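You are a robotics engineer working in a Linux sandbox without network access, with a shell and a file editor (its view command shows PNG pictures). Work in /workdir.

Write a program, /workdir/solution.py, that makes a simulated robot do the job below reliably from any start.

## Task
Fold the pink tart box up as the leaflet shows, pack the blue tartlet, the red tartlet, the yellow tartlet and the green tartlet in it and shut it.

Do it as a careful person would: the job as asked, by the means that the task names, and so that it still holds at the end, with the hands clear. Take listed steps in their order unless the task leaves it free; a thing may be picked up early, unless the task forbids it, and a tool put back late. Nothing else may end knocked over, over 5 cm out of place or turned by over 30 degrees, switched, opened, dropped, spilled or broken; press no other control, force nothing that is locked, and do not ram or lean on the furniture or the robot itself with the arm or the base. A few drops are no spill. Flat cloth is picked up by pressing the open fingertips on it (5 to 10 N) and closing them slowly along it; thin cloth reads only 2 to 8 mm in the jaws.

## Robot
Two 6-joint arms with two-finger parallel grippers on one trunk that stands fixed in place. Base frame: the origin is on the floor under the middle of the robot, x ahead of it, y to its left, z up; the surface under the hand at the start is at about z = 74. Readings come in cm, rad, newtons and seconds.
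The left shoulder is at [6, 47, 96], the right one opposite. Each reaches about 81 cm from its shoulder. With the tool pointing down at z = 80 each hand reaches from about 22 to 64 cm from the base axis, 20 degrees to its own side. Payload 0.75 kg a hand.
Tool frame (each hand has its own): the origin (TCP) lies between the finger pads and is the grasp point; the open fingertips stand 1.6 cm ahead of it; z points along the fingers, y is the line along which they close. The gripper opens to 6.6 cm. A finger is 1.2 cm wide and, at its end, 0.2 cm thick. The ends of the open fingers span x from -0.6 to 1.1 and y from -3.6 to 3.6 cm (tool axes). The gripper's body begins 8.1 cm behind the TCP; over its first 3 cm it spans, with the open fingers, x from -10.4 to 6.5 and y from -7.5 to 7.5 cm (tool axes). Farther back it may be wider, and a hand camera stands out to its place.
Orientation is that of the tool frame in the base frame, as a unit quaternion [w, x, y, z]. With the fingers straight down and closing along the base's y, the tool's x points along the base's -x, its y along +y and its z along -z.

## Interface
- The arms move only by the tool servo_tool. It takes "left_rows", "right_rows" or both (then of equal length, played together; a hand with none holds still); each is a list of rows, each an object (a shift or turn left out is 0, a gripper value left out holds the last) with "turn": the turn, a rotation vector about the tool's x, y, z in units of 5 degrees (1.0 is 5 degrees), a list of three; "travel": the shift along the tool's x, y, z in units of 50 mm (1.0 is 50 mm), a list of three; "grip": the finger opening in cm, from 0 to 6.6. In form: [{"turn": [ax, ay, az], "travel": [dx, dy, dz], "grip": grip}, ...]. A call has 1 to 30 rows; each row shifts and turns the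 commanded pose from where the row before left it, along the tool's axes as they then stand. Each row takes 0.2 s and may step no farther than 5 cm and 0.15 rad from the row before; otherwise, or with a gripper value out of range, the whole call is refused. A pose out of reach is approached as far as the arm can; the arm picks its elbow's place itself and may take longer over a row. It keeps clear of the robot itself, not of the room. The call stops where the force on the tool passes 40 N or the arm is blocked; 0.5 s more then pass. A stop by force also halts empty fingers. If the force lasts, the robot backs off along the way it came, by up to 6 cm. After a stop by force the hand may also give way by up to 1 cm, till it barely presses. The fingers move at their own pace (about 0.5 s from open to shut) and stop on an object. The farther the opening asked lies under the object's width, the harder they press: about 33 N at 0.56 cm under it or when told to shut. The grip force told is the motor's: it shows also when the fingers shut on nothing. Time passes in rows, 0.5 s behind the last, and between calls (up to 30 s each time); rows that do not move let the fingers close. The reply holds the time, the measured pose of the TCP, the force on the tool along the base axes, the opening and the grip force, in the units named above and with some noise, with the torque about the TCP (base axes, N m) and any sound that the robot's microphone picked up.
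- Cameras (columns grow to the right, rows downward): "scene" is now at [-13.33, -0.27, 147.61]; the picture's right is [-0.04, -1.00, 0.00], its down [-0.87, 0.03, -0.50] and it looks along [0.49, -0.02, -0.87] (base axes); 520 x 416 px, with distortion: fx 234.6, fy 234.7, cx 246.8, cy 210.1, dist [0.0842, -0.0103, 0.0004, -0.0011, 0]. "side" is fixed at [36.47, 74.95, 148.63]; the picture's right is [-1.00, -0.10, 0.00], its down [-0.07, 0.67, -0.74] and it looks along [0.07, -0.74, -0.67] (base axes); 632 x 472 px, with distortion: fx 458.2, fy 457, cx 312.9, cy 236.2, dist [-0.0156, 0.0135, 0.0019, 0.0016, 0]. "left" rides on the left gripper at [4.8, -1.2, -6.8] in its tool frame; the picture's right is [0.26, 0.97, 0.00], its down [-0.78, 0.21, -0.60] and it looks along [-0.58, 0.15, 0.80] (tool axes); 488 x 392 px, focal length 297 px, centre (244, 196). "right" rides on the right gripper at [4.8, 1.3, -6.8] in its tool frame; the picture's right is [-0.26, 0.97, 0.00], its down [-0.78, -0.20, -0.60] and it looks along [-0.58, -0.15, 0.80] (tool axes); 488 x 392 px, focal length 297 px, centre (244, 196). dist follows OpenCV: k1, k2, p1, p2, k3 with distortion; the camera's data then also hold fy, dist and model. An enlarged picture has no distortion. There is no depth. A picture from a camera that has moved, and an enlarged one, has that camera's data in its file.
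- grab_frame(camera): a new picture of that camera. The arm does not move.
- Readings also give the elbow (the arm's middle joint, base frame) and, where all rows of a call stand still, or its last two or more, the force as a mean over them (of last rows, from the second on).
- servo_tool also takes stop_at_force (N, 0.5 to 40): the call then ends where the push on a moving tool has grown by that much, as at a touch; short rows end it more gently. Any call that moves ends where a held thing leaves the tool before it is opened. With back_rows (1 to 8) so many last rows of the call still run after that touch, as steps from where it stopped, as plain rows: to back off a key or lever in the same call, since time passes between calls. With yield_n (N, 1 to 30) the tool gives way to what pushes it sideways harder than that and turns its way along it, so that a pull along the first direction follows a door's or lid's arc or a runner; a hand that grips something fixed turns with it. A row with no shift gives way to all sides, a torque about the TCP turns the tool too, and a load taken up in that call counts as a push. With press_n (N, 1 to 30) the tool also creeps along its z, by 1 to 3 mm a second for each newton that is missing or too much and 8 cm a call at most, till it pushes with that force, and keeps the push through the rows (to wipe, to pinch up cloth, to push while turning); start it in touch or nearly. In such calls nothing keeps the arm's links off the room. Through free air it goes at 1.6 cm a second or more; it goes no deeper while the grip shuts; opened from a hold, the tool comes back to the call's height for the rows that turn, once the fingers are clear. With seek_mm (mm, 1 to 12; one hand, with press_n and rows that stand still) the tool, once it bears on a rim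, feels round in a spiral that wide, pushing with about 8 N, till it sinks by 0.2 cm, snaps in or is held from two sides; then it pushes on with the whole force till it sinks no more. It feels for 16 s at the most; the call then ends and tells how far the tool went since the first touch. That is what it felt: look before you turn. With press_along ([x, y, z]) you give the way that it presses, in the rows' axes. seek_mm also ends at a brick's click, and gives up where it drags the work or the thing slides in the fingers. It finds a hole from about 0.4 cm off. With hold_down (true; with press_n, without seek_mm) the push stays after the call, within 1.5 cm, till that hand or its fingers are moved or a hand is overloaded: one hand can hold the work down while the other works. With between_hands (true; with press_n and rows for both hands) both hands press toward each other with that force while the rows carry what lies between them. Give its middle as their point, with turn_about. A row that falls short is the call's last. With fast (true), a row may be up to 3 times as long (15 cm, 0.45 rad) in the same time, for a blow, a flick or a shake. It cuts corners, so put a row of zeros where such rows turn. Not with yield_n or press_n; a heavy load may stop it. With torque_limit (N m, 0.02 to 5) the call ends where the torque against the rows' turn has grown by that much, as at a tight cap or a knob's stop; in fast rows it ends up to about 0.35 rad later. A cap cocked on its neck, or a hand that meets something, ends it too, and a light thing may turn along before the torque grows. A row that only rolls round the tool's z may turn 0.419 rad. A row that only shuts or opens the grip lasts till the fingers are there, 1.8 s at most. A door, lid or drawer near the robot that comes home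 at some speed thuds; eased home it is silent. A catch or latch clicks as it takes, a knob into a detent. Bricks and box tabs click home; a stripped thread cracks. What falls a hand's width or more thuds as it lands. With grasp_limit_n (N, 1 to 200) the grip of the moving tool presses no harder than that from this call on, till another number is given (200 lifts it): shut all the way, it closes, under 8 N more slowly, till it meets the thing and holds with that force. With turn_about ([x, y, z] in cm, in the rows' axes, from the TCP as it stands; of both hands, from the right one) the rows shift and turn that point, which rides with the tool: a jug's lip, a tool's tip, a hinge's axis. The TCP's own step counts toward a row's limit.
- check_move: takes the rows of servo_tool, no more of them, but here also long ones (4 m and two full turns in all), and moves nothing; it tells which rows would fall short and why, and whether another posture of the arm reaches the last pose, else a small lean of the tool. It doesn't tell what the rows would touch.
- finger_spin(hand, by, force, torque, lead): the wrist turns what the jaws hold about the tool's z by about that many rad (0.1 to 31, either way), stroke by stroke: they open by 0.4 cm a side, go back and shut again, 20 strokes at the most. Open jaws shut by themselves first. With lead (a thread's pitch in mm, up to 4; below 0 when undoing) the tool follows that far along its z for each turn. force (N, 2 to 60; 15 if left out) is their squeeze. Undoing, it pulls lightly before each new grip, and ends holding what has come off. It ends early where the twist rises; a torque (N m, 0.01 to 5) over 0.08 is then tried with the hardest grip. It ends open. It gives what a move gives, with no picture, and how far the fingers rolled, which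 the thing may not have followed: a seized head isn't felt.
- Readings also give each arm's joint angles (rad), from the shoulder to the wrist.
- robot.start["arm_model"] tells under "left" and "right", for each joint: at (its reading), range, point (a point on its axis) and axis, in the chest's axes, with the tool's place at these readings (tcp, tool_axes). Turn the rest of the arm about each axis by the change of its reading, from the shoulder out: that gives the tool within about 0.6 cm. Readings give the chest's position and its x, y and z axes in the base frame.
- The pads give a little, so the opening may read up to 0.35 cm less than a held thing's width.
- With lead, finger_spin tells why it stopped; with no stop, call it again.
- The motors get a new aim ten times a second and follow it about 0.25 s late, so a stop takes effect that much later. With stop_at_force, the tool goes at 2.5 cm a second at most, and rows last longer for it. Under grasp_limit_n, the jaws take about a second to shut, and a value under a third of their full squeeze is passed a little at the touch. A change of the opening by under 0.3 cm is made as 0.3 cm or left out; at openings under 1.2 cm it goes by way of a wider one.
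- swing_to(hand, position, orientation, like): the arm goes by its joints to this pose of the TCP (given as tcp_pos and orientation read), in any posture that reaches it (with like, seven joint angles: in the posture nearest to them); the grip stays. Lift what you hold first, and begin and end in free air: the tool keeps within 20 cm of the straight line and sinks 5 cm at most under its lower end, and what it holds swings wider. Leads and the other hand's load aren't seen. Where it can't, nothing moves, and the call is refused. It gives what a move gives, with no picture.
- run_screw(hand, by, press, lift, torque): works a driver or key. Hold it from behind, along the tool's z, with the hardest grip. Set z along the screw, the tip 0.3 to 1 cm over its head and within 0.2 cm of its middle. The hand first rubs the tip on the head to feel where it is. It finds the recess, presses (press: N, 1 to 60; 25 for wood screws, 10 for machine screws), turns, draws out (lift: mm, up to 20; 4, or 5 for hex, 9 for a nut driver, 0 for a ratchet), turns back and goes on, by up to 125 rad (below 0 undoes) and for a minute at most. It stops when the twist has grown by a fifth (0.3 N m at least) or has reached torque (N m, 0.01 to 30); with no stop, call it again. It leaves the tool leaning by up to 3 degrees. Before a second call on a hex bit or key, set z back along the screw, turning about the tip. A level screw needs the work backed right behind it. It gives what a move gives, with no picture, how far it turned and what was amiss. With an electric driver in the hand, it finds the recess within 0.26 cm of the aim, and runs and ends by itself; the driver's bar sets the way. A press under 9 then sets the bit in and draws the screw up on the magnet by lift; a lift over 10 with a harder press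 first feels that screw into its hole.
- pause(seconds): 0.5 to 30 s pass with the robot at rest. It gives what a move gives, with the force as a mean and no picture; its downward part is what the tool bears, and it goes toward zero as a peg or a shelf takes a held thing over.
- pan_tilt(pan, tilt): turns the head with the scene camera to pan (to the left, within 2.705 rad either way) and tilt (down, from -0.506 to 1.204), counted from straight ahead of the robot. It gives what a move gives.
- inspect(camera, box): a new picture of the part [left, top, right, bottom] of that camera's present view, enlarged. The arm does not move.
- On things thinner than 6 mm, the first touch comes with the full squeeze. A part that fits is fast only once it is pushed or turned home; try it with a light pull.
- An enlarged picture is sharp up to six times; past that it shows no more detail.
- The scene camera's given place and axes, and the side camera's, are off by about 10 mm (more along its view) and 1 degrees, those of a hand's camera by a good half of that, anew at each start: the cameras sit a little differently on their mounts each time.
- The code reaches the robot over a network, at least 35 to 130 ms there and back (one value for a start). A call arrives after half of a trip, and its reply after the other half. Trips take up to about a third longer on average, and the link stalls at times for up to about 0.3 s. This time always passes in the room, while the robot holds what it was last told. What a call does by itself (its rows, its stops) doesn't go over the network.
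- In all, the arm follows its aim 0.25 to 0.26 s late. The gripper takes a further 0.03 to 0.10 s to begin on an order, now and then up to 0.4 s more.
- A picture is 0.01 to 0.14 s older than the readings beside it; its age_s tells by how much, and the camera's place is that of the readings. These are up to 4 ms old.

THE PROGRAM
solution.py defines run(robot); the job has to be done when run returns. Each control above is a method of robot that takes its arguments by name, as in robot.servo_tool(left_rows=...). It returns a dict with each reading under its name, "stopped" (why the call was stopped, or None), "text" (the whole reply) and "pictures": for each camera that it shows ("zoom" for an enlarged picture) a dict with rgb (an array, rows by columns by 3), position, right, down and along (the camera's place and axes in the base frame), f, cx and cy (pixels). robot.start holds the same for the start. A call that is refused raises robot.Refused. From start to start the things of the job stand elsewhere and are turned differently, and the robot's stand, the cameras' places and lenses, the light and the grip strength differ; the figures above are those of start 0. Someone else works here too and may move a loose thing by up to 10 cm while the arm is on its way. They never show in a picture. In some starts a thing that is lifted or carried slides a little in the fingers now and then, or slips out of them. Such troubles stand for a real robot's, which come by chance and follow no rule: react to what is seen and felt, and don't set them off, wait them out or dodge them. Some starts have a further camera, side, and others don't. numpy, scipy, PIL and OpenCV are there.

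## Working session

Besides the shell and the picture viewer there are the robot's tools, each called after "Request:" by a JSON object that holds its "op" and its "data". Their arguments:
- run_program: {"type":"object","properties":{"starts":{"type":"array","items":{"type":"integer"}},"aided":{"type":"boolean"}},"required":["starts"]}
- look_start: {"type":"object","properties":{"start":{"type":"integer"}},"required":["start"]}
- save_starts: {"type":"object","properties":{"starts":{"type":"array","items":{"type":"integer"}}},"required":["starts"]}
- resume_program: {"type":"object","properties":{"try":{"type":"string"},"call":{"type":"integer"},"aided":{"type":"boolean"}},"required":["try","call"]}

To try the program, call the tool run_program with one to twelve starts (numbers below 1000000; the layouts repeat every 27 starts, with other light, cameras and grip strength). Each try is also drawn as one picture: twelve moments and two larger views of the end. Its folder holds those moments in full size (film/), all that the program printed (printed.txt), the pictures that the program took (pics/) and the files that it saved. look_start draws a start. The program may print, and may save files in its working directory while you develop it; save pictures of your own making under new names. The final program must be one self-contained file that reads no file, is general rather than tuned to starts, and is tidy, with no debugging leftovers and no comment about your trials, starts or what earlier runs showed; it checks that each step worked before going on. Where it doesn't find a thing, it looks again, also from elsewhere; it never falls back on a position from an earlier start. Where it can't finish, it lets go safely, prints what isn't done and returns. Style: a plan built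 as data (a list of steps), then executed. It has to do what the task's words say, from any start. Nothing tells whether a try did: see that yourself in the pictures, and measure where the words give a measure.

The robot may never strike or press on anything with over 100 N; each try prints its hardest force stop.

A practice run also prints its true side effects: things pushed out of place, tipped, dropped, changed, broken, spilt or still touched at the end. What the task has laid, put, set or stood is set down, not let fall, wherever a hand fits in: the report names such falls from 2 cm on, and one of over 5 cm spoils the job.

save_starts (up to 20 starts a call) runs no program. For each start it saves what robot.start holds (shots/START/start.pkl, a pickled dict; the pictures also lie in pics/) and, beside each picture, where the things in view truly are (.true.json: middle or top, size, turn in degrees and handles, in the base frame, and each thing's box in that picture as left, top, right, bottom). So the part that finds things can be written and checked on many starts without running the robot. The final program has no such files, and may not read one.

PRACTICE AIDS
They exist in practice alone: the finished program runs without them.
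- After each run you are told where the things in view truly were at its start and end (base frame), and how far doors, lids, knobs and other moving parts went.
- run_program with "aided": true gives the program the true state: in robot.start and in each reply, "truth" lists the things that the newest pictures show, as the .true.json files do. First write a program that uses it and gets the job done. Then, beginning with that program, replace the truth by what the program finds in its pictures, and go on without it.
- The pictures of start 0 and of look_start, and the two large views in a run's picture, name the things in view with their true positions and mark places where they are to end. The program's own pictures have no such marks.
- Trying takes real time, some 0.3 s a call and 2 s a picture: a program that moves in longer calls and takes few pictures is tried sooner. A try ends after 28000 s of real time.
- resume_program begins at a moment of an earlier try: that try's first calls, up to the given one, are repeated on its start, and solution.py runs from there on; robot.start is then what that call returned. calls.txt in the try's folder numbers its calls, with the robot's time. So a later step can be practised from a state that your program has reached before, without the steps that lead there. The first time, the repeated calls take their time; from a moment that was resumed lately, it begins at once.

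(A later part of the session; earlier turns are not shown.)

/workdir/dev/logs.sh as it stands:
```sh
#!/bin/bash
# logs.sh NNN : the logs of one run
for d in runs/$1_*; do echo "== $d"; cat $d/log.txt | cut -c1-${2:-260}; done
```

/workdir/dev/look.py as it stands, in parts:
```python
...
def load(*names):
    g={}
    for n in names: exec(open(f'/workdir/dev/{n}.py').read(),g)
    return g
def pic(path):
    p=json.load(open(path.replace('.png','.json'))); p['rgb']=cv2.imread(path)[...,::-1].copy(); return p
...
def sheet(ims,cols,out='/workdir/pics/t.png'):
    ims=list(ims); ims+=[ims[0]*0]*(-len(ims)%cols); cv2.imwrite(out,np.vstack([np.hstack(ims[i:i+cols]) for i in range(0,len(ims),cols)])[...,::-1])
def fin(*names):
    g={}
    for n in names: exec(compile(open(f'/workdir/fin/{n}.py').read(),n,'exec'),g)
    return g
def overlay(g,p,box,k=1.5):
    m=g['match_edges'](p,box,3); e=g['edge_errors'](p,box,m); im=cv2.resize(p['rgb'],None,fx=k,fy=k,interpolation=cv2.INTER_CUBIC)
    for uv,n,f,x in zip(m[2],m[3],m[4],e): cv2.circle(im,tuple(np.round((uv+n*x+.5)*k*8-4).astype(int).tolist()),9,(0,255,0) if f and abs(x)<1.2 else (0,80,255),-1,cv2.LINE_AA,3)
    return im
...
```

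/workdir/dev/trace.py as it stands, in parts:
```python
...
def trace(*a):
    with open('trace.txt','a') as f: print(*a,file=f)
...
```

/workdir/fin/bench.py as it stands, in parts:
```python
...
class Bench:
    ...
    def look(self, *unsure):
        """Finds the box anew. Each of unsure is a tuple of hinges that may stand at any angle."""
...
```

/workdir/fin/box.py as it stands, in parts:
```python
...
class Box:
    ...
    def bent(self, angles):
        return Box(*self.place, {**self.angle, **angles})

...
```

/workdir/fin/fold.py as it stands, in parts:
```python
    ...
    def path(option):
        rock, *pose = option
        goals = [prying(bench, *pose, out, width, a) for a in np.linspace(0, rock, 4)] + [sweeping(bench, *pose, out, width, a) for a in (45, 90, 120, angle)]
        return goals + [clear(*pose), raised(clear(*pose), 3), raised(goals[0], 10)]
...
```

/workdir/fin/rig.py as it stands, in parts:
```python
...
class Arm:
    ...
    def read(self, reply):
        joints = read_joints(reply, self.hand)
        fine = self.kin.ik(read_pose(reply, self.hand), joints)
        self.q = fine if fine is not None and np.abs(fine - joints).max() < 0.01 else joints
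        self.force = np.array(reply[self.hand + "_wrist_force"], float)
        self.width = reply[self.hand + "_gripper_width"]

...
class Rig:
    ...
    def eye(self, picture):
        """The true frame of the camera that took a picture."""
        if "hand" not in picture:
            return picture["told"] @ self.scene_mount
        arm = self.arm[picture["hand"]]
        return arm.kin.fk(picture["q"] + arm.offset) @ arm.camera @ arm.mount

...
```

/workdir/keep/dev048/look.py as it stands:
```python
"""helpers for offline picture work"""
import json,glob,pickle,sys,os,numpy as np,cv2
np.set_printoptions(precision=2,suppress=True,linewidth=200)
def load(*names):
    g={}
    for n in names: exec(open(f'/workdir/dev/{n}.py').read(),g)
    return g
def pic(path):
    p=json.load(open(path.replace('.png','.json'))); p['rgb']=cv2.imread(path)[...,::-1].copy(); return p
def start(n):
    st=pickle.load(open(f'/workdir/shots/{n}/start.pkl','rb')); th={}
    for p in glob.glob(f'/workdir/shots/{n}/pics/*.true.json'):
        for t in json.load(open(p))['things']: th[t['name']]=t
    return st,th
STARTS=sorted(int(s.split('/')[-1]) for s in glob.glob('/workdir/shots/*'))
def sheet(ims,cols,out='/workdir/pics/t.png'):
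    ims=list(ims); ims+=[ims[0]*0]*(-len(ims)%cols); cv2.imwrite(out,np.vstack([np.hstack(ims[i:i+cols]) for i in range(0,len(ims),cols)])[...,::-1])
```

```bash
cd /workdir && cat fin/tart.py fin/pack.py
```

```text
GLAZE = {"blue": (-0.34, 0.58), "red": (0.9, 0.16), "yellow": (0.2, -0.98), "green": (-0.4, -0.65)}
AROUND = np.c_[np.cos(np.arange(36) * np.pi / 18), np.sin(np.arange(36) * np.pi / 18)]
TARTLET = np.concatenate([np.c_[AROUND * r, np.full(36, z)] for r, z in ((2.45, 0.1), (2.65, 0.8), (2.7, 1.7), (1.9, 2.35), (1.0, 2.8))])


def glazed(picture, colour):
    tint, glaze = tints(picture), np.array(GLAZE[colour])
    along, across = tint @ unit(glaze), tint @ unit([glaze[1], -glaze[0]])
    return (along > (0.72 if colour in ("red", "yellow") else 0.5) * np.linalg.norm(glaze)) & (np.abs(across) < 0.33 * along)


def spot_tartlet(picture, colour):
    """How much the best patch of a picture looks like a tartlet of a colour, and where that stands."""
    corner, step = np.array([15.0, -75.0]), 0.25
    glaze = top_view(picture, glazed(picture, colour), corner, (65, 150), TABLE + 2.3, step)
    r = np.hypot(*np.mgrid[-20:21, -20:21]) * step
    disc, ring = r < 2.2, (r > 3.2) & (r < 5)
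    score = cv2.filter2D(glaze, -1, disc / disc.sum() - 2 * ring / ring.sum())
    return score.max(), np.r_[corner + np.array(np.unravel_index(score.argmax(), score.shape)) * step, TABLE]


def fit_tartlet(picture, colour, point, height_doubt=0.4):
    """The middle of a tartlet's foot from its outline in a near picture, and the share of the outline that agrees."""
    view = inv(picture["frame"])
    mask = cv2.morphologyEx((glazed(picture, colour) | (tints(picture)[..., 1] < -0.17)).astype("u1"), cv2.MORPH_OPEN, np.ones((3, 3)))
    v, u = np.nonzero(mask)
    x, share = np.array(point, float), 0.0
    for slack in (0.9, 0.5, 0.3):
        uv, depth = project(picture, view, TARTLET + x)
        scale = picture["f"] / depth.mean()
        reach = np.c_[u, v] @ AROUND.T
        reach = reach[(reach < (uv @ AROUND.T).max(0) + slack * scale).all(1)]
        if len(reach) < 200:
            return x, 0.0

        def errors(p):
            return ((project(picture, view, TARTLET + p)[0] @ AROUND.T).max(0) - reach.max(0) + 1) / scale / 0.15
        x = least_squares(lambda p: np.r_[errors(p), 2 * (p[2] - point[2]) / height_doubt], x, loss="cauchy").x
        share = (np.abs(errors(x)) < 1).mean()
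    return x, share


def find_leaflet(picture):
    """The frame of the leaflet's foot: a long edge with brighter paper beyond it. None if there is no such edge."""
    corner, step = np.array([40.0, -70.0]), 0.5
    light = top_view(picture, lightness(picture), corner, (50, 140), TABLE, step)
    rise = np.zeros_like(light)
    rise[2:-2] = np.clip(np.log((light[4:] + 0.05) / (light[:-4] + 0.05)), -0.15, 0.15) * (np.minimum(light[4:], light[:-4]) > 0.55)
    t, options = np.arange(-48, 48.1, 0.5), []
    for yaw in np.radians(np.arange(-30, 31, 2)):
        line = np.zeros((101, 101), "f4")
        line[np.round(50 - t * np.sin(yaw)).astype(int), np.round(50 + t * np.cos(yaw)).astype(int)] = np.where(np.abs(t) < 40, 1, -0.7)
        score = cv2.filter2D(rise, -1, line / 80, borderType=cv2.BORDER_CONSTANT)
        options.append((score.max(), *(corner + np.array(np.unravel_index(score.argmax(), score.shape)) * step), yaw))
    score, x, y, yaw = max(options)
    return frame(rz(yaw), [x, y, TABLE]) if score > 0.075 else None


def bare_spots(picture):
    """Points of the table within easy reach that have nothing dark or coloured near them."""
    corner, step = np.array([25.0, -55.0]), 0.5
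    light = top_view(picture, lightness(picture), corner, (45, 110), TABLE, step)
    tint = top_view(picture, tints(picture), corner, (45, 110), TABLE, step)
    bare = cv2.medianBlur(((light > 0.55) & (np.abs(tint) < 0.13).all(-1)).astype("u1"), 5)
    room = cv2.distanceTransform(bare, cv2.DIST_L2, 3) * step
    return [np.array([x, y, TABLE]) for x in range(35, 60, 2) for y in range(-47, 48, 2)
            if room[int((x - corner[0]) / step), int((y - corner[1]) / step)] > 3.5]
SLOTS = [(-3.1, -2.0), (3.1, -2.0), (-3.1, 4.3), (3.1, 4.3)]
FINGERS = np.array([(a * (0.55 + wide * t), b * (0.01 + y + thick * t), TIP - 5.4 * t) for t in np.linspace(0, 1.2, 16)
                    for a in (-1, 0, 1) for b in (-1, 1) for wide, y, thick in ((1.75, 0, 0.52), (1.2, 0.1, 1.5), (0.6, 0.2, 2.5))])
WALLS = cKDTree(np.concatenate([np.linspace(a, b, 60) * (s, 1) for s in (-1, 1) for a, b in (
    ((8.16, -8.16), (8.16, 7.82)), ((0, -7.5), (8.16, -7.5)), ((0, -8.16), (8.16, -8.16)), ((2.3, 7.82), (8.16, 7.82)),
    ((7.5, 14.5), (7.5, 28.5)), ((0, 29.16), (7.2, 29.16)))]))
Carry = namedtuple("Carry", "score hand lean pick place target")


def other_views(bench):
    """Pictures of the table from the hands' cameras, one after the other."""
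    for x, y in ((38, 30), (36, 12), (44, 40)):
        for hand, arm in bench.arm.items():
            point = np.array([x, y * SIDE[hand], TABLE + 26])
            goal = Goal(frame(outreach(arm, point, 30), point), OPEN)
            if bench.leeway(hand, [goal]).min() > 0:
                bench.travel(hand, goal)
                picture = bench.rig.hand_picture(hand)
                bench.park(hand)
                yield picture


def find_tartlets(bench):
    """Finds all tartlets anew, with the hands' cameras too where the head's does not show one."""
    def take(picture, colours):
        for colour in colours:
            score, foot = spot_tartlet(picture, colour)
            if score > 0.3:
                bench.tartlets[colour] = foot
        return [colour for colour in GLAZE if colour not in bench.tartlets]
    bench.park(*SIDE)
    bench.tartlets = {}
    overview = bench.rig.scene_picture(TABLE_VIEW)
    take(overview, GLAZE)
    missing, views = take(bench.look(), [colour for colour in GLAZE if colour not in bench.tartlets or in_box(bench, colour)]), other_views(bench)
    while missing:
        picture = next(views, None)
        if picture is None:
            raise Failed(f"the {missing[0]} tartlet is not to be seen")
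        missing = take(picture, missing)
    return overview


def in_box(bench, colour):
    x, y, _ = apply(inv(bench.B), bench.tartlets[colour])
    return bench.locked and abs(x) < 6 and abs(y) < 6


def off_blank(box, point):
    return -cv2.pointPolygonTest(OUTLINE.astype("f4"), apply(inv(box.frame), point)[:2].tolist(), True)


def off_work(bench, point):
    """How far a tartlet at a point keeps off the way that the blank is dragged and the room that the hands need round it."""
    if bench.locked:
        return off_blank(bench.box, point) - 5
    return min([off_blank(box, point) - 3.8 for box in bench.way_to(FAR)] + [off_blank(bench.wanted(spot), point) - 5.8 for spot in (FAR, NEAR, NEAR_WING)])


def finger_room(bench, goal, tartlets):
    """How far the fingers keep off the open box's walls and off some tartlets."""
    points = apply(goal.at, FINGERS + np.sign(FINGERS * Y) * goal.grip / 2)
    local = apply(inv(bench.B), points)
    body = np.interp(points[:, 2] - TABLE, [2.0, 3.2, 3.3], [2.7, 1.0, -9])
    return min([WALLS.query(local[local[:, 2] < 6.1, :2])[0].min() + 0.2 if bench.locked else 9.0]
               + [(np.linalg.norm(points[:, :2] - p[:2], axis=1) - body).min() for p in tartlets])


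def grasp(arm, foot, turn, lean, grip):
    """The fingertips on either side of a tartlet's wall; turn counts from the way that the arm reaches out."""
    R = outreach(arm, foot, lean, swerve=turn)
    return Goal(frame(R, foot + UP * (0.6 + abs(lean) / 120) - R[:, 2] * (TIP - 0.15)), grip)


def best_grasp(bench, hand, foot, lean, grip, others):
    """The score and turn of the grasp that has the most room."""
    options = []
    for turn in range(-160, 161, 10):
        goal = grasp(bench.arm[hand], foot, turn, lean, grip)
        room = min(bench.leeway(hand, [goal, raised(goal, 8)]).min(), 1.0)
        options.append((min(room, finger_room(bench, goal, others) / 0.7 if room > 0 else 0) - abs(turn) / 1500, turn))
    return max(options)


def plan_carry(bench, colour, targets):
    """The best way to take a tartlet to one of some targets, given for each hand as (point, bonus); None if there is none."""
    foot, others = bench.tartlets[colour], [p for other, p in bench.tartlets.items() if other != colour]
    options = []
    for hand, lean in product(SIDE, (0, 10, -10, 20, -20, 30, -30, 40)):
        a, pick = best_grasp(bench, hand, foot, lean, OPEN, others)
        for point, bonus in targets[hand] if a > 0 else []:
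            b, place = best_grasp(bench, hand, point, lean, 5.8, others)
            if b > 0:
                options.append(Carry(min(a, b) + bonus - abs(lean) / 500, hand, lean, pick, place, point))
    return max(options, key=lambda carry: carry.score, default=None)


def free_slots(bench, colour):
    """Places in the box that are left for a tartlet, eased away from the others; each hand prefers the two farther from it."""
    others = [apply(inv(bench.B), p)[:2] for other, p in bench.tartlets.items() if other != colour]
    targets = {hand: [] for hand in SIDE}
    for slot in np.array(SLOTS):
        if all(np.linalg.norm(slot - p) > 4 for p in others):
            for p in others * 3:
                slot = np.clip(slot + unit(slot - p) * max(6.1 - np.linalg.norm(slot - p), 0), (-4.2, -2.5), (4.2, 4.6))
            for hand, sign in ((bench.back, -1), (bench.front, 1)):
                targets[hand].append((apply(bench.B, [*slot, CARD]), 0.25 * (sign * (slot[1] - 1) > 0)))
    return targets


def free_spots(bench, colour, overview):
    """Bare places on the table for a tartlet, near where it stands and out of the work's way."""
    foot, others = bench.tartlets[colour], [p for other, p in bench.tartlets.items() if other != colour]
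    spots = [p for p in bare_spots(overview) if off_work(bench, p) > 1.5 and bench.off_leaflet([p])[0] > 8 and all(np.linalg.norm(p - o) > 8.5 for o in others)]
    targets = {}
    for hand, arm in bench.arm.items():
        costs = [np.linalg.norm(p - foot) / 100 + max(np.linalg.norm((p - arm.kin.shoulder)[:2]) - 46, 0) / 10 for p in spots]
        targets[hand] = [(spots[i], -costs[i]) for i in np.argsort(costs)[:12:4]]
    return targets


def sight_tartlet(bench, hand, colour, near):
    """Where the hand's camera shows a tartlet's foot, which should be near a point."""
    picture = bench.rig.hand_picture(hand)
    score, rough = spot_tartlet(picture, colour)
    foot, share = fit_tartlet(picture, colour, rough + UP * (near[2] - TABLE))
    if score < 0.25 or np.linalg.norm((rough - near)[:2]) > 2.5:
        raise Failed(f"the {colour} tartlet is no longer where it was")
    return np.r_[(foot if share > 0.6 else rough)[:2], near[2]]


def carry_tartlet(bench, colour, plan):
    """Takes a tartlet lightly by its wall, carries it no higher than it has to, and sets it down."""
    hand, arm, rig = plan.hand, bench.arm[plan.hand], bench.rig
    at, foot = partial(grasp, arm), bench.tartlets[colour] + UP * CARD * in_box(bench, colour)
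    take, box = at(foot, plan.pick, plan.lean, OPEN), bench.B
    sight = Goal(shifted(take.at, -(take.at @ arm.camera)[:3, 2] * 6), OPEN)
    bench.hover(hand, raised(sight, max(take.at[2, 3] + 4.5 - sight.at[2, 3], 0)), 0.0, 12.0, settle=False)
    foot = sight_tartlet(bench, hand, colour, foot)
    take = at(foot, plan.pick, plan.lean, OPEN)
    bench.run(hand, [raised(take, 3)])
    rig.settle(hand)
    bench.run(hand, [take], 0.8)
    rig.settle(hand)
    bench.run(hand, [Goal(grip=0.0)], rows=8, grasp_limit_n=5)
    if not 4.7 < arm.width < 5.7:
        raise Failed(f"the {colour} tartlet is not between the fingers")

    def along(t, target):
        point = foot + (target - foot) * t
        walled = bench.locked and min(off_blank(bench.box, foot + (target - foot) * u) for u in (max(t - 0.1, 0), min(t + 0.1, 1))) < 6
        return at(point + UP * (7 if walled else 3.6), plan.pick + (plan.place - plan.pick) * t, plan.lean, 0.0)
    bench.run(hand, [along(0, plan.target)], 1.0)
    bench.run(hand, [along(t, plan.target) for t in np.linspace(0.1, 1, 10)], 1.6, joints=True)
    target = plan.target
    if target[2] > TABLE:
        bench.look()
        target = apply(bench.B @ inv(box), target)
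        bench.run(hand, [along(1, target)], 1.2)
    put = at(target + UP * 0.1, plan.place, plan.lean, 0.0)
    bench.run(hand, [raised(put, 3)], 1.2)
    rig.settle(hand)
    bench.run(hand, [put], 0.5)
    bench.run(hand, [Goal(grip=5.85)] * 3)
    bench.run(hand, [Goal(shifted(put.at, UP * 8))], 1.5, grasp_limit_n=200)
    bench.park(hand)


def set_aside(bench, colour, overview):
    plan = plan_carry(bench, colour, free_spots(bench, colour, overview))
    if plan is None:
        raise Failed(f"there is no way to move the {colour} tartlet")
    carry_tartlet(bench, colour, plan)


def in_the_way(bench):
    return [colour for colour, foot in bench.tartlets.items() if off_work(bench, foot) < 0]


def clear_table(bench):
    """Sets aside the tartlets that stand where the box is to be folded."""
    for _ in GLAZE:
        overview = find_tartlets(bench)
        if not in_the_way(bench):
            return
        set_aside(bench, in_the_way(bench)[0], overview)


def pack(bench, colour):
    """Packs a tartlet, by way of a nearer place on the table where one grasp does not serve for both ends."""
    overview = find_tartlets(bench)
    if in_box(bench, colour) and is_packed(bench, colour):
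        return
    plan = plan_carry(bench, colour, free_slots(bench, colour))
    if plan is None or plan.score < 0.4:
        set_aside(bench, colour, overview)
        find_tartlets(bench)
        plan = plan_carry(bench, colour, free_slots(bench, colour))
    if plan is None:
        raise Failed(f"there is no way to pack the {colour} tartlet")
    carry_tartlet(bench, colour, plan)


def is_packed(bench, colour):
    """Whether a tartlet is seen in the box, clear of where the flap comes down."""
    find_tartlets(bench)
    return in_box(bench, colour) and apply(inv(bench.B), bench.tartlets[colour])[1] > -3.3
```

```bash
cd /workdir && ls runs | tail -20; dev/logs.sh 051 200
```

```text
044_start25
045_start25
046_start25
047_start25
048_start25
049_start11
049_start2
049_start20
049_start25
049_start26
049_start6
050_start11
050_start20
050_start25
050_start26
050_start6
051_start16
051_start2
051_start6
051_start7
== runs/051_start16
0 #1 t7 find the blank  35.3,-8.0,326 
1 #7 t43 calibrate the arms  35.0,-8.8,326 
   plan blue [31.25 23.  ] 0.82 left 0 0 0 [35. 41.] 1s
2 #30 t75 ets out of the way  35.0,-8.8,326 
3 #57 t114 y the blank square  40.0,-4.2,361 
4 #77 t150  at the work place  39.9,-4.2,361 
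   fs (0, -12, -90) 32 3 OK 0/6.59/-0.88 3/4.97/0.05 14/4.97/-0.09 30/4.97/-0.37 30/4.97/-0.41 11 F15 d-0.7,-0.3,-4
5 #100 t199 far side  fs=10(11) 39.3,-4.5,357 
   ns (0, -12, -90) 32 3 OK 0/6.59/-0.46 3/5.87/-0.27 16/5.83/-0.28 32/5.69/-0.30 32/5.69/-0.31 13 F25 d0.1,0.0,0
6 #126 t240 near side  ns=14(13) 39.3,-4.5,357 
   iw (0, 0, 0) 32 3 OK 0/6.59/-0.66 4/5.94/-0.67 16/5.90/-0.68 33/5.83/-0.74 34/5.83/-0.77 8 F35 d0.0,0.1,0
7 #143 t307 inner wall  iw=11(8) 40.1,-3.5,358 
   fw (0, 5, 90) 32 3 FAIL 0/6.41/-1.44 5/6.16/-1.38 4/3.53/-1.25 4/3.20/-1.16 4/3.46/-1.20 4 F4 d0.3,0.2,2
   fw (0, 5, 90) 32 4.5 OK 4/6.44/-1.58 8/6.44/-1.73 23/6.05/-1.65 42/5.62/-1.47 42/5.62/-1.47 20 F12 d0.3,0.1,1
8 #174 t410 far wing  fw=22(20) 40.3,-2.5,362 
   nw (0, 12, 90) 32 3 FAIL 0/6.37/-1.14 4/5.83/-1.13 17/5.80/-1.17 4/3.38/-0.99 4/3.38/-1.00 4 F12 d0.0,-0.1,0
   nw (0, 12, 90) 32 4.5 OK 4/6.44/-1.06 7/5.69/-1.00 21/5.62/-1.03 39/5.44/-1.07 40/5.44/-1.09 18 F34 d0.0,-0.1,0
9 #215 t484 near wing  nw=19(18) 40.2,-2.6,361 
   flap (0, 0, 0) 32 3 OK 0/6.23/-1.13 5/5.87/-1.15 19/5.80/-1.13 39/5.58/-1.15 39/5.58/-1.16 18 F34 d0.0,0.0,0
10 #243 t525 flap  flap=17(18) 40.2,-2.7,361 
== runs/051_start2
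0 #1 t7 find the blank  44.9,7.8,325 
1 #7 t46 calibrate the arms  45.1,9.6,325 
   plan yellow [ 32.5 -27.5] 0.92 right 0 0 0 [ 35. -35.] 1s
   plan green [ 47.25 -21.  ] 0.90 right 0 0 0 [ 49. -31.] 0s
2 #30 t105 ets out of the way  45.1,9.6,325 
3 #81 t170 y the blank square  39.4,-4.3,361 
4 #111 t206  at the work place  39.4,-4.3,361 
   fs (0, -12, -90) 32 3 FAIL 0/6.60/-0.96 4/6.18/-0.73 0/4.38/-0.93 0/3.45/-0.77 0/3.43/-0.81 0 F10 d-0.3,-0.2,-2
   fs (0, -12, -90) 32 4.5 FAIL 0/6.60/-0.89 3/6.31/-0.78 16/6.27/-1.09 2/3.83/-1.01 2/3.48/-0.91 2 F8 d-0.3,-0.2,-1
   fs (0, -12, -90) 32 2 FAIL 2/6.60/-0.88 5/6.03/-0.54 17/5.98/-0.76 3/3.54/-0.80 3/3.48/-0.80 3 F8 d-0.3,-0.1,-3
5 #134 t327 far side  fs=3(3) 38.4,-4.9,355 
   ns (0, -12, -90) 32 3 FAIL 0/6.60/-0.50 4/6.07/-0.49 0/4.36/-0.36 0/3.48/-0.21 0/3.45/-0.20 0 F12 d0.0,0.0,0
   ns (0, -12, -90) 32 4.5 FAIL 0/6.60/-0.53 3/6.01/-0.51 16/5.96/-0.54 5/3.85/-0.45 5/3.45/-0.34 5 F15 d0.1,-0.1,0
   ns (0, -12, -90) 32 2 OK 5/6.56/-0.62 9/6.07/-0.57 19/6.05/-0.56 36/5.92/-0.59 36/5.90/-0.59 15 F26 d0.0,0.0,0
6 #184 t498 near side  ns=16(15) 39.6,-4.2,360 
   iw (0, 0, 0) 32 3 OK 0/6.60/-0.94 4/6.47/-0.97 18/6.40/-0.97 35/6.27/-1.01 35/6.27/-1.04 4 F30 d-0.1,0.1,0
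7 #260 t558 inner wall  iw=7(-1) 39.1,-3.6,360 
   fw (0, 5, 90) 32 3 FAIL 0/6.45/-1.62 5/6.42/-1.81 0/4.03/-1.82 0/3.39/-1.49 0/3.39/-1.51 0 F6 d0.1,0.0,1
   fw (0, 5, 90) 32 4.5 FAIL 0/6.45/-1.58 4/6.29/-1.59 19/6.20/-1.80 8/4.05/-1.69 8/3.39/-1.41 8 F5 d0.3,0.1,1
   fw (0, 5, 90) 32 2 FAIL 8/6.38/-1.47 12/6.20/-1.49 27/5.94/-1.57 13/3.48/-1.40 13/3.48/-1.46 13 F2 d0.2,0.1,2
8 #286 t697 far wing  fw=15(13) 40.6,-2.1,363 
   nw (0, 25, 90) 32 3 FAIL 0/6.51/-1.19 3/6.05/-1.18 1/4.64/-1.14 1/3.34/-0.84 1/3.32/-0.84 1 F15 d0.2,-0.3,0
   nw (0, 25, 90) 32 4.5 OK 1/6.51/-1.24 4/6.18/-1.25 19/6.07/-1.28 40/5.85/-1.33 40/5.83/-1.34 18 F32 d0.0,0.0,0
9 #342 t777 near wing  nw=18(18) 39.6,-2.0,364 
   flap (10, 0, 0) 32 3 FAIL 0/6.34/-1.10 4/5.70/-1.09 0/4.09/-1.02 0/3.23/-0.96 0/3.21/-0.97 0 F15 d0.1,-0.1,-1
   flap (10, 0, 0) 32 4.5 OK 0/6.36/-1.28 4/5.83/-1.17 18/5.72/-1.18 37/5.54/-1.23 37/5.54/-1.25 17 F29 d0.0,0.0,0
10 #373 t853 flap  flap=16(17) 39.6,-2.2,364 
== runs/051_start6
0 #1 t7 find the blank  42.4,8.3,30 
1 #7 t48 calibrate the arms  41.8,7.9,31 
   plan yellow [ 49. -25.] 0.92 right 0 0 0 [ 49. -33.] 1s
   plan green [ 57.   -12.75] 0.66 right 20 0 40 [ 39. -33.] 0s
2 #30 t114 ets out of the way  41.8,7.9,31 
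3 #82 t160 y the blank square  39.9,-4.1,2 
4 #103 t199  at the work place  39.8,-4.1,2 
   fs (0, -12, -90) 32 3 FAIL 0/6.60/-1.05 3/6.15/-0.87 15/5.68/-0.73 0/3.53/-0.62 0/3.53/-0.66 0 F10 d-0.6,-0.3,-3
   fs (0, -12, -90) 32 4.5 FAIL 0/6.60/-0.99 3/6.30/-0.96 16/5.94/-0.96 8/3.79/-0.93 8/3.45/-0.82 8 F3 d-0.5,-0.2,-3
   fs (0, -12, -90) 32 2 OK 8/6.60/-1.03 10/6.37/-0.99 24/6.09/-0.96 39/5.15/-0.44 40/4.97/-0.31 15 F14 d-0.3,0.0,-2
5 #126 t325 far side  fs=14(15) 38.5,-4.7,-6 
   ns (0, -12, -90) 32 3 FAIL 0/6.60/-0.49 4/6.06/-0.46 16/6.02/-0.47 3/3.57/-0.34 3/3.56/-0.34 3 F11 d0.0,0.0,0
   ns (0, -12, -90) 32 4.5 OK 3/6.56/-0.61 6/5.92/-0.36 20/5.87/-0.39 36/5.77/-0.41 36/5.77/-0.44 16 F33 d0.1,0.0,0
6 #181 t452 near side  ns=16(16) 39.6,-4.2,2 
   iw (0, 0, 0) 32 3 OK 0/6.58/-1.14 5/6.55/-1.14 18/6.49/-1.13 36/6.35/-1.16 36/6.35/-1.18 5 F28 d0.0,0.1,0
7 #240 t519 inner wall  iw=8(-1) 39.8,-3.7,3 
   fw (0, 25, 90) 32 3 FAIL 1/6.38/-1.62 5/6.38/-1.76 18/5.84/-1.58 3/3.24/-1.23 3/3.26/-1.29 3 F5 d0.4,0.1,2
   fw (0, 25, 90) 32 4.5 FAIL 3/6.40/-1.62 8/4.66/-0.42 19/4.66/-0.70 5/3.30/-1.06 5/3.28/-1.09 5 F10 d0.7,0.4,4
   fw (0, 25, 90) 32 2 FAIL 5/6.42/-1.59 9/6.42/-1.72 24/5.77/-1.39 10/3.33/-1.12 10/3.32/-1.17 10 F9 d0.6,0.4,4
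8 #270 t670 far wing  fw=10(10) 41.4,-1.1,12 
   nw (0, 25, 90) 32 3 FAIL 0/6.52/-1.28 4/6.11/-1.29 0/4.58/-1.15 0/3.20/-0.66 0/3.17/-0.66 1 F10 d-0.1,-0.1,0
   nw (0, 25, 90) 32 4.5 OK 1/6.47/-1.01 4/5.89/-1.06 18/5.80/-1.12 37/5.61/-1.15 37/5.61/-1.17 17 F33 d0.0,-0.1,0
9 #328 t837 near wing  nw=18(17) 40.1,-2.2,3 
   flap (10, 0, 0) 32 3 FAIL 0/6.44/-1.28 4/6.00/-1.29 18/5.92/-1.30 3/3.27/-1.21 3/3.25/-1.22 4 F14 d0.0,-0.1,0
   flap (10, 0, 0) 32 4.5 OK 4/6.41/-1.20 7/5.90/-1.22 21/5.82/-1.23 41/5.61/-1.27 41/5.60/-1.28 19 F33 d0.0,0.0,-1
10 #395 t914 flap  flap=19(19) 40.0,-2.3,2 
== runs/051_start7
0 #1 t7 find the blank  32.0,-4.8,169 
1 #8 t46 calibrate the arms  32.1,-5.0,169 
   plan blue [28.   22.25] 0.87 left 0 0 0 [35. 33.] 0s
   plan red [55.75 16.  ] 0.82 left 10 0 0 [49. 31.] 0s
2 #31 t108 ets out of the way  32.1,-5.0,168 
3 #85 t171 y the blank square  40.2,4.1,177 
4 #115 t208  at the work place  40.2,4.3,177 
   fs (0, -12, -90) 32 3 FAIL 0/6.60/-0.82 4/6.34/-0.70 0/4.69/-0.77 0/3.49/-0.65 0/3.46/-0.65 0 F10 d-0.1,0.1,1
   fs (0, -12, -90) 32 4.5 OK 0/6.60/-0.82 3/6.32/-0.64 16/5.89/-0.59 30/5.42/-0.46 30/5.42/-0.52 10 F17 d-0.5,0.2,-358
5 #138 t297 far side  fs=9(10) 39.6,4.7,180 
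   #189 servo_tool ['stopped in row 3 (left hand): the force on the tool passed its limit at 40 N (the readings are from after the stop); the commanded pose is now the measured one']
   FAILED a move was stopped: stopped in row 3 (left hand): the force on the tool passed its limit at 40 N (the readings are from after the stop); the commanded pose is now the measured one @ pry_test
   again fs=10
   ns (0, -12, -90) 32 3 FAIL 0/6.60/-0.26 4/5.54/-0.00 15/5.53/-0.04 5/3.52/-0.05 5/3.49/-0.05 5 F15 d0.2,-0.1,0
   ns (0, -12, -90) 32 4.5 OK 5/6.60/-0.28 8/5.81/-0.26 20/5.76/-0.30 37/5.64/-0.32 37/5.64/-0.33 16 F35 d0.0,0.0,0
6 #178 t427 near side x2 ns=17(16) 40.0,4.6,180 
   iw (0, 0, 0) 32 3 OK 1/6.48/-0.84 5/6.19/-0.88 18/6.14/-0.87 36/6.02/-0.93 36/6.02/-0.94 7 F35 d0.0,0.0,-1
7 #231 t489 inner wall  iw=10(7) 39.3,3.9,180 
   fw (0, 5, 90) 32 3 FAIL 0/6.40/-1.55 5/6.30/-1.59 0/4.30/-1.71 0/3.37/-1.29 0/3.34/-1.30 0 F5 d0.1,0.0,359
   fw (0, 5, 90) 32 4.5 FAIL 0/6.32/-1.47 5/6.28/-1.54 19/6.20/-1.70 4/3.52/-1.42 4/3.48/-1.42 4 F6 d0.2,0.0,-1
   FAILED the right arm does not reach [ 47. -21.  77.] @ leg:626<pry_test:1763<action:1739<
   again iw=10 fs=11 ns=17 fw=6
   fw (0, 30, 90) 32 3 FAIL 5/6.34/-1.54 9/6.05/-1.42 22/6.00/-1.45 6/3.38/-1.19 6/3.38/-1.24 6 F4 d0.0,0.0,-1
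   fw (0, 30, 90) 32 4.5 FAIL 6/6.40/-1.67 10/6.14/-1.59 22/6.10/-1.62 6/3.43/-1.37 6/3.40/-1.41 6 F7 d0.2,0.0,-1
   fw (0, 30, 90) 32 2 OK 6/6.35/-1.55 12/4.32/-0.02 23/4.34/-0.19 38/4.63/-0.82 38/4.73/-1.01 17 F13 d0.6,-0.4,-3
8 #259 t779 far wing x2 fw=18(17) 41.2,1.5,172 
   nw (0, 25, 90) 32 3 OK 1/6.28/-1.11 4/6.01/-1.11 18/5.94/-1.13 38/5.71/-1.17 38/5.71/-1.19 17 F34 d0.0,0.1,0
9 #379 t887 near wing  nw=18(17) 40.1,2.4,177 
   flap (10, 0, 0) 32 3 FAIL 0/6.42/-1.11 4/5.69/-1.02 18/5.63/-1.04 10/3.74/-0.53 10/3.30/-0.51 10 F17 d-0.1,0.1,0
   flap (10, 0, 0) 32 4.5 OK 10/6.40/-1.08 13/5.71/-1.10 27/5.62/-1.12 46/5.17/-0.91 46/5.17/-0.90 22 F30 d0.0,0.0,0
10 #428 t962 flap  flap=23(22) 40.0,2.6,178 
```

```bash
cd /workdir && for s in 25 26 11 20 6; do echo == $s; grep -n "look" runs/050_start$s/trace.txt | grep -E "ns=|nw=|fs=" | cut -c1-170 | head -8; done; ls runs/050_start25 runs/050_start25/pics | head -90 | tr '\n' ' '
```

```text
== 25
149:#159 look 39.5,-4.4,-0.1 v211/30 err 0.78,-0.10,-0.1 fs=91 ffe=-21 fbe=0 WRONG fbe=0(-22) 2.1s
171:#181 look 39.9,-4.2,1.3 v227/41 err 0.63,-0.17,0.3 ns=60 nfe=10 nbe=-21 WRONG fbe=0(-22) ns=60(88) nfe=10(-18) 2.5s
172:#182 look 39.9,-4.2,1.3 v227/40 err 0.62,-0.20,0.3 ns=60 nfe=10 nbe=-20 WRONG fbe=0(-22) ns=60(88) nfe=10(-18) 2.3s
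173:#183 look 39.9,-4.2,1.3 v228/40 err 0.63,-0.20,0.3  WRONG fbe=0(-22) ns=60(88) nfe=10(-18) 0.2s
189:#198 look 40.0,-4.1,1.4 v228/63 err 0.64,-0.10,0.4 ns=59 nfe=1 nbe=1 WRONG ns=59(97) fbe=0(-22) nbe=1(-45) nfe=1(-45) 3.2s
190:#199 look 40.0,-4.1,1.4 v226/56 err 0.62,-0.10,0.4 ns=60 nfe=-10 nbe=1 WRONG ns=60(97) fbe=0(-22) nbe=1(-45) nfe=-10(-45) 2.2s
191:#200 look 40.0,-4.1,1.3 v226/56 err 0.59,-0.12,0.3  WRONG ns=60(97) fbe=0(-22) nbe=1(-45) nfe=-10(-45) 0.2s
212:#218 look 42.1,-3.5,5.4 v287/92 err 0.65,-0.12,0.4 ns=58 nfe=2 nbe=1 WRONG nfe=2(-45) nbe=1(-45) 2.6s
== 26
159:#171 look 40.1,-4.2,2.4 v153/65 err -0.30,0.28,0.4  WRONG fs=0(8) 0.4s
183:#195 look 39.9,-4.3,1.4 v191/22 err -0.27,0.31,0.4 fs=95 ffe=-39 fbe=0 WRONG fbe=0(-39) 3.2s
217:#229 look 40.2,-4.2,2.0 v207/54 err -0.41,0.34,0.0 ns=56 nfe=4 nbe=1 WRONG ns=56(93) nbe=1(-34) fbe=0(-39) nfe=4(-34) 2.5s
218:#230 look 40.2,-4.2,2.0 v208/51 err -0.42,0.35,-0.0 ns=56 nfe=4 nbe=0 WRONG ns=56(93) nbe=0(-34) fbe=0(-39) nfe=4(-34) 2.4s
219:#231 look 40.2,-4.2,2.0 v206/56 err -0.42,0.33,-0.0  WRONG ns=56(93) nbe=0(-34) fbe=0(-39) nfe=4(-34) 0.2s
239:#248 look 42.5,-3.6,6.2 v292/75 err -0.38,0.32,0.2 ns=55 nfe=2 nbe=0 WRONG nfe=2(-45) nbe=0(-45) 2.4s
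254:#262 look 42.5,-3.6,6.2 v233/91 err -0.38,0.29,0.2  WRONG ns=55(97) nbe=0(-45) fbe=0(-39) 0.4s
257:#266 look 40.7,-4.1,4.3 v219/75 err -0.32,0.24,0.3  WRONG ns=56(97) nbe=1(-45) nfe=1(-45) 0.4s
== 11
127:#139 look 39.2,4.7,179.8 v208/41 err -0.40,0.10,-0.2 fs=93 ffe=-34 fbe=0 WRONG fbe=0(-35) 2.2s
142:#154 look 39.4,4.7,179.4 v149/40 err -0.18,0.08,-0.6  WRONG fbe=0(-35) ns=0(5) 0.4s
164:#177 look 39.7,4.4,178.9 v224/75 err -0.41,0.14,-0.1 ns=57 nfe=1 nbe=0 WRONG ns=57(92) fbe=0(-35) nbe=0(-38) nfe=1(-38) 3.4s
165:#179 look 39.7,4.4,178.9 v224/56 err -0.43,0.13,-0.1 ns=57 nfe=1 nbe=-21 WRONG ns=57(92) fbe=0(-35) nbe=-21(-38) nfe=1(-38) 3.3s
166:#180 look 39.7,4.4,178.9 v225/54 err -0.43,0.14,-0.1  WRONG ns=57(92) fbe=0(-35) nbe=-21(-38) nfe=1(-38) 0.2s
183:#195 look 39.8,4.4,178.8 v224/42 err -0.43,0.07,0.8 ns=57 nfe=99 nbe=-30 WRONG ns=57(95) fbe=0(-35) nbe=-30(-43) nfe=99(-43) 3.0s
184:#196 look 39.8,4.4,178.7 v225/42 err -0.44,0.08,0.7 ns=57 nfe=100 nbe=-30 WRONG ns=57(95) fbe=0(-35) nbe=-30(-43) nfe=100(-43) 2.3s
185:#197 look 39.8,4.4,178.8 v222/45 err -0.44,0.09,0.8  WRONG ns=57(95) fbe=0(-35) nbe=-30(-43) nfe=100(-43) 0.1s
== 20
174:#189 look 33.3,-8.9,358.2 v137/35 err 0.16,-0.09,0.2 fs=94 ffe=-38 fbe=0 WRONG fbe=0(-38) 2.3s
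199:#215 look 40.4,-3.5,365.6 v213/28 err 0.07,-0.18,-0.4 ns=58 nfe=-8 nbe=-6 WRONG fbe=0(-38) ns=58(84) 2.8s
200:#216 look 40.3,-3.5,365.5 v214/26 err 0.01,-0.19,-0.5 ns=59 nfe=-9 nbe=-9 WRONG fbe=0(-38) ns=59(84) 2.4s
201:#217 look 40.3,-3.5,365.5 v221/28 err -0.03,-0.21,-0.5  WRONG fbe=0(-38) ns=59(84) 0.2s
218:#232 look 39.6,-3.2,365.8 v212/52 err 0.04,-0.22,-0.2  WRONG ns=59(84) fbe=0(-38) 0.1s
221:#235 look 38.9,-3.6,365.2 v208/66 err 0.06,-0.20,-0.8  WRONG ns=60(84) nbe=-11(-7) 0.2s
223:#237 look 38.7,-3.9,364.7 v226/51 err 0.02,-0.22,-0.3  WRONG ns=60(84) 0.2s
225:#239 look 38.7,-3.9,363.6 v227/49 err 0.01,-0.13,-0.4  WRONG ns=60(84) 0.2s
== 6
166:#178 look 39.2,-4.1,-1.7 v208/31 err 0.03,-0.37,0.3 fs=90 ffe=-16 fbe=0 WRONG fbe=0(-17) 2.4s
190:#202 look 39.9,-3.7,-0.1 v209/19 err 0.02,-0.34,-0.1 ns=87 nfe=-12 nbe=-12 WRONG fbe=0(-16) 2.5s
397:#398 look 40.1,-2.2,1.3 v184/4 err 0.05,-0.33,0.3  WRONG ns=93(89) 0.2s
408:#409 look 40.1,-2.2,1.9 v181/4 err 0.04,-0.41,-0.1  WRONG ns=93(89) 0.2s
570:#562 look 39.7,-1.4,2.7 v326/8 err -0.02,-0.34,-0.3 nw=-0 WRONG wt=83(77) nfe=95(90) iw=96(102) 1.0s
641:#629 look 39.4,-1.3,2.0 v326/3 err 0.00,-0.38,-0.0 nw=-1 WRONG wt=81(76) nfe=95(90) iw=97(103) 1.0s
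704:#687 look 38.9,-1.1,2.3 v323/7 err 0.01,-0.33,0.3 nw=-1 WRONG wt=81(76) nfe=95(90) iw=97(103) 1.2s
741:#721 look 38.9,-4.0,-3.8 v203/4 err 0.05,-0.30,0.2 nw=57 WRONG nw=57(92) fbe=96(91) iw=97(103) 1.1s
runs/050_start25: calls.txt film film.png log.txt pics printed.txt s00.npy s00.pkl s01.npy s01.pkl s02.npy s02.pkl s03.npy s03.pkl s04.npy s04.pkl s05.npy s05.pkl s06.npy s06.pkl solution.py trace.txt  runs/050_start25/pics: 000_left.json 000_left.png 000_right.json 000_right.png 000_scene.json 000_scene.png 000_side.json 000_side.png 005_zoom.json 005_zoom.png 006_zoom.json 006_zoom.png 007_zoom.json 007_zoom.png 009_zoom.json 009_zoom.png 010_zoom.json 010_zoom.png 013_left.json 013_left.png 014_right.json 014_right.png 016_left.json 016_left.png 017_right.json 017_right.png 020_left.json 020_left.png 021_right.json 021_right.png 024_left.json 024_left.png 025_right.json 025_right.png 028_left.json 028_left.png 029_right.json 029_right.png 034_zoom.json 034_zoom.png 035_zoom.json 035_zoom.png 037_zoom.json 037_zoom.png 038_zoom.json 038_zoom.png 042_left.json 042_left.png 065_zoom.json 065_zoom.png 066_zoom.json 066_zoom.png 070_left.json 070_left.png 092_zoom.json 092_zoom.png 093_zoom.json 093_zoom.png 094_zoom.json 094_zoom.png 095_zoom.json 095_zoom.png 097_zoom.json 097_zoom.png 110_zoom.json 
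```

```bash
cd /workdir && cat >> dev/look.py <<'EOF'
ALL=('head','kin','box','see','track','tart','rig','calib','bench','fold','lid','pack','plan')
def snapshot(g,path):
    return type('U',(pickle.Unpickler,),dict(persistent_load=lambda s,i:None if i=='robot' else g[i]))(open(path,'rb')).load()[3]
def zoom(g,b,run,n):
    p=pic(f'/workdir/runs/{run}/pics/{n:03d}_zoom.png'); p['told']=g['camera_frame'](p); p['frame']=b.rig.eye(p); return p
def truth_at(g,run,n):
    """true angles (from the trace) and the estimated place at a look"""
    import re
    short={(''.join(w[0] for w in k.split()) if k not in('lid','flap') else k):k for k in g['HINGES']}; ang=dict.fromkeys(g['HINGES'],0.); place=None
    for l in open(f'/workdir/runs/{run}/trace.txt'):
        m=re.match(r'#(\d+) ',l)
        if not m: continue
        if int(m[1])>n: break
        if ' look ' in l:
            place=np.array(l.split()[2].split(','),float)*(1,1,np.pi/180)
            for k,v in re.findall(r'(\w+)=-?\d+\((-?\d+)\)',l): ang[short[k]]=float(v)
        elif '|' in l:
            for k,v in re.findall(r'(\w+)=(-?\d+)(?= |$)',l.split('|')[1]):
                if k in short and k!='fw': ang[short[k]]=float(v)
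                elif k=='fw': ang['fw']=float(v)
    return place,ang
EOF
sed -i "s/^def short(n): .*/def short(n): return {'lid':'lid','flap':'flap','front wall':'frw'}.get(n) or ''.join(w[0] for w in n.split())/" dev/trace.py
python3 - <<'EOF'
import re
s=open('/workdir/dev/look.py').read()
s=s.replace("short={(''.join(w[0] for w in k.split()) if k not in('lid','flap') else k):k for k in g['HINGES']}","short={{'lid':'lid','flap':'flap','front wall':'frw'}.get(k) or ''.join(w[0] for w in k.split()):k for k in g['HINGES']}")
s=s.replace("""                if k in short and k!='fw': ang[short[k]]=float(v)
                elif k=='fw': ang['fw']=float(v)""","                if k in short: ang[short[k]]=float(v)")
open('/workdir/dev/look.py','w').write(s)
EOF
cat > /tmp/a1.py <<'EOF'
import sys; sys.path.insert(0,'/workdir/dev')
from look import *
g=fin(*ALL); ims=[]
for run,n in (('050_start25',181),('050_start26',229),('050_start11',177),('050_start20',215)):
    b=snapshot(g,f'/workdir/runs/{run}/s06.pkl'); p=zoom(g,b,run,n); place,ang=truth_at(g,run,n); box=g['Box'](*place,ang)
    box,v=g['fit_box'](p,box,{},.1,(3,)); print(run,{k:a for k,a in ang.items() if a}); print(v)
    for a in (57,):
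        w=g['fit_box'](p,box.bent({'near side':a}),{'near side':6},.02,(8,3)); print(w[1],w[0].angle['near side'])
    ims.append(overlay(g,p,box,1.5))
print(list(g['PANELS']))
sheet(ims,2)
EOF
python3 /tmp/a1.py
```

```text
Traceback (most recent call last):
  File "/tmp/a1.py", line 5, in <module>
    b=snapshot(g,f'/workdir/runs/{run}/s06.pkl'); p=zoom(g,b,run,n); place,ang=truth_at(g,run,n); box=g['Box'](*place,ang)
                                                    ~~~~^^^^^^^^^^^
  File "/workdir/dev/look.py", line 35, in zoom
    p=pic(f'/workdir/runs/{run}/pics/{n:03d}_zoom.png'); p['told']=g['camera_frame'](p); p['frame']=b.rig.eye(p); return p
  File "/workdir/dev/look.py", line 9, in pic
    p=json.load(open(path.replace('.png','.json'))); p['rgb']=cv2.imread(path)[...,::-1].copy(); return p
                ~~~~^^^^^^^^^^^^^^^^^^^^^^^^^^^^^^
FileNotFoundError: [Errno 2] No such file or directory: '/workdir/runs/050_start25/pics/181_zoom.json'
```

View /workdir/pics/t.png

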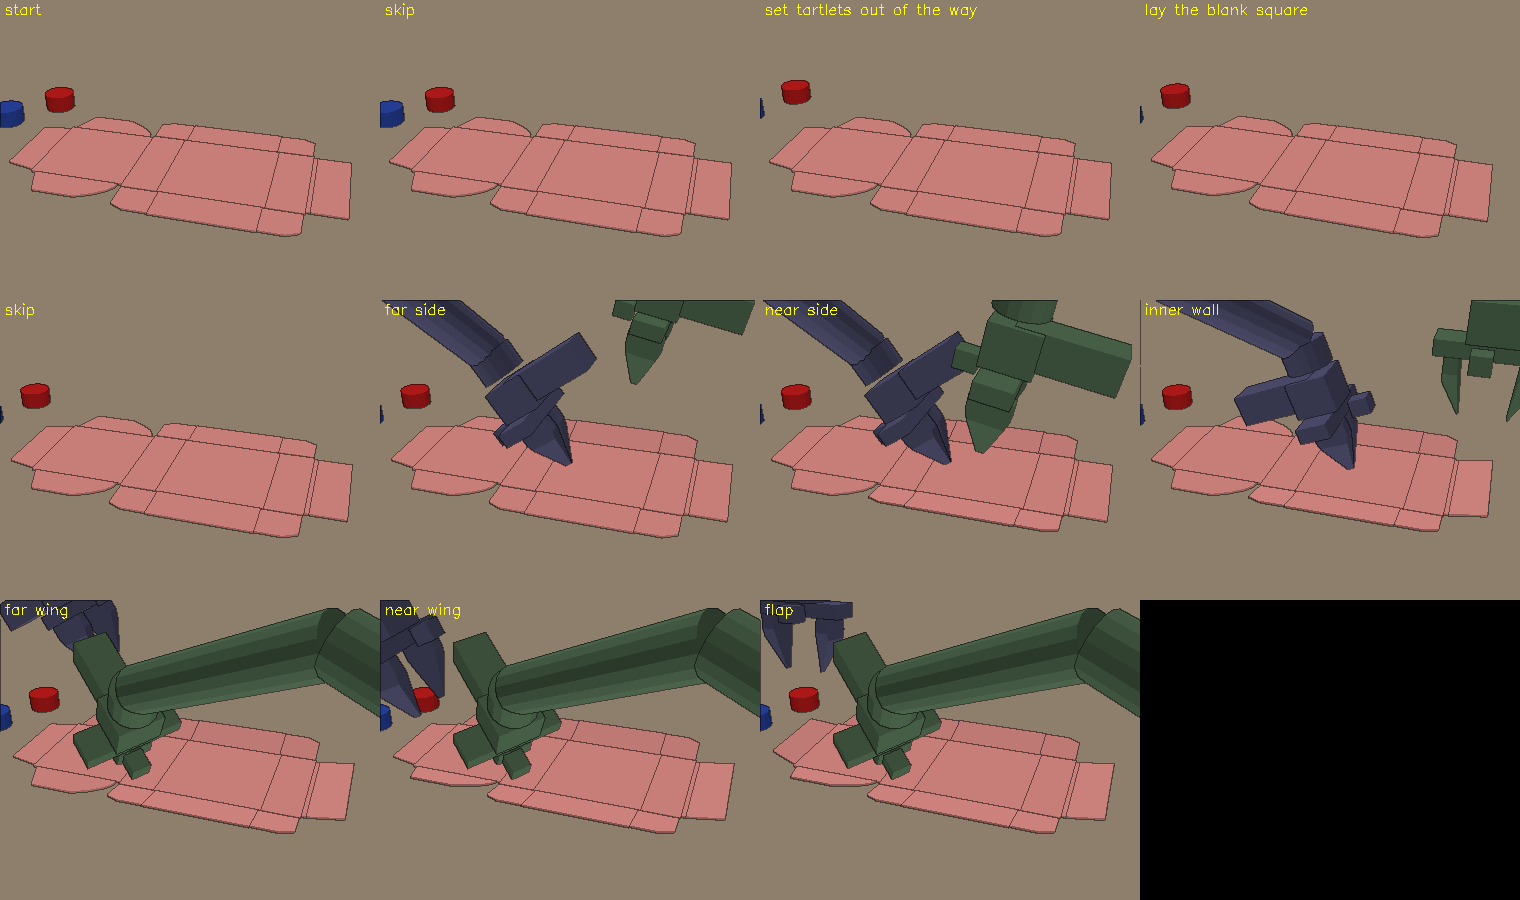

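```bash
cd /workdir && sed -n '1,8p;176,184p' runs/050_start25/calls.txt | cut -c1-140; ls runs/050_start25/pics | grep png | tail -22 | tr '\n' ' '; cat runs/050_start25/pics/110_zoom.json | head -c 600
```

```text
1 1.1 s pause
2 3.7 s servo_tool
3 7.0 s servo_tool
4 7.0 s inspect
5 7.5 s inspect
6 7.8 s inspect
7 9.0 s pause
8 9.1 s inspect
176 280.2 s pause
177 282.3 s pause
178 284.3 s servo_tool
179 285.5 s servo_tool
180 285.7 s inspect
181 285.9 s inspect
182 288.4 s inspect
183 290.8 s inspect
184 292.1 s servo_tool
214_zoom.png 215_zoom.png 231_zoom.png 232_zoom.png 233_zoom.png 234_zoom.png 253_zoom.png 254_zoom.png 255_zoom.png 256_zoom.png 266_zoom.png 267_zoom.png 270_zoom.png 271_zoom.png 274_zoom.png 275_zoom.png 277_zoom.png 281_zoom.png 284_zoom.png 287_zoom.png 302_zoom.png 303_zoom.png {"position": [-11.56, 0.32, 149.75], "right": [0.0353, -0.9994, 0.0], "down": [-0.7138, -0.0252, -0.6999], "along": [0.6995, 0.0247, -0.7142], "f": 693.3, "cx": 247.5, "cy": 72.2, "age_s": 0.041}
```

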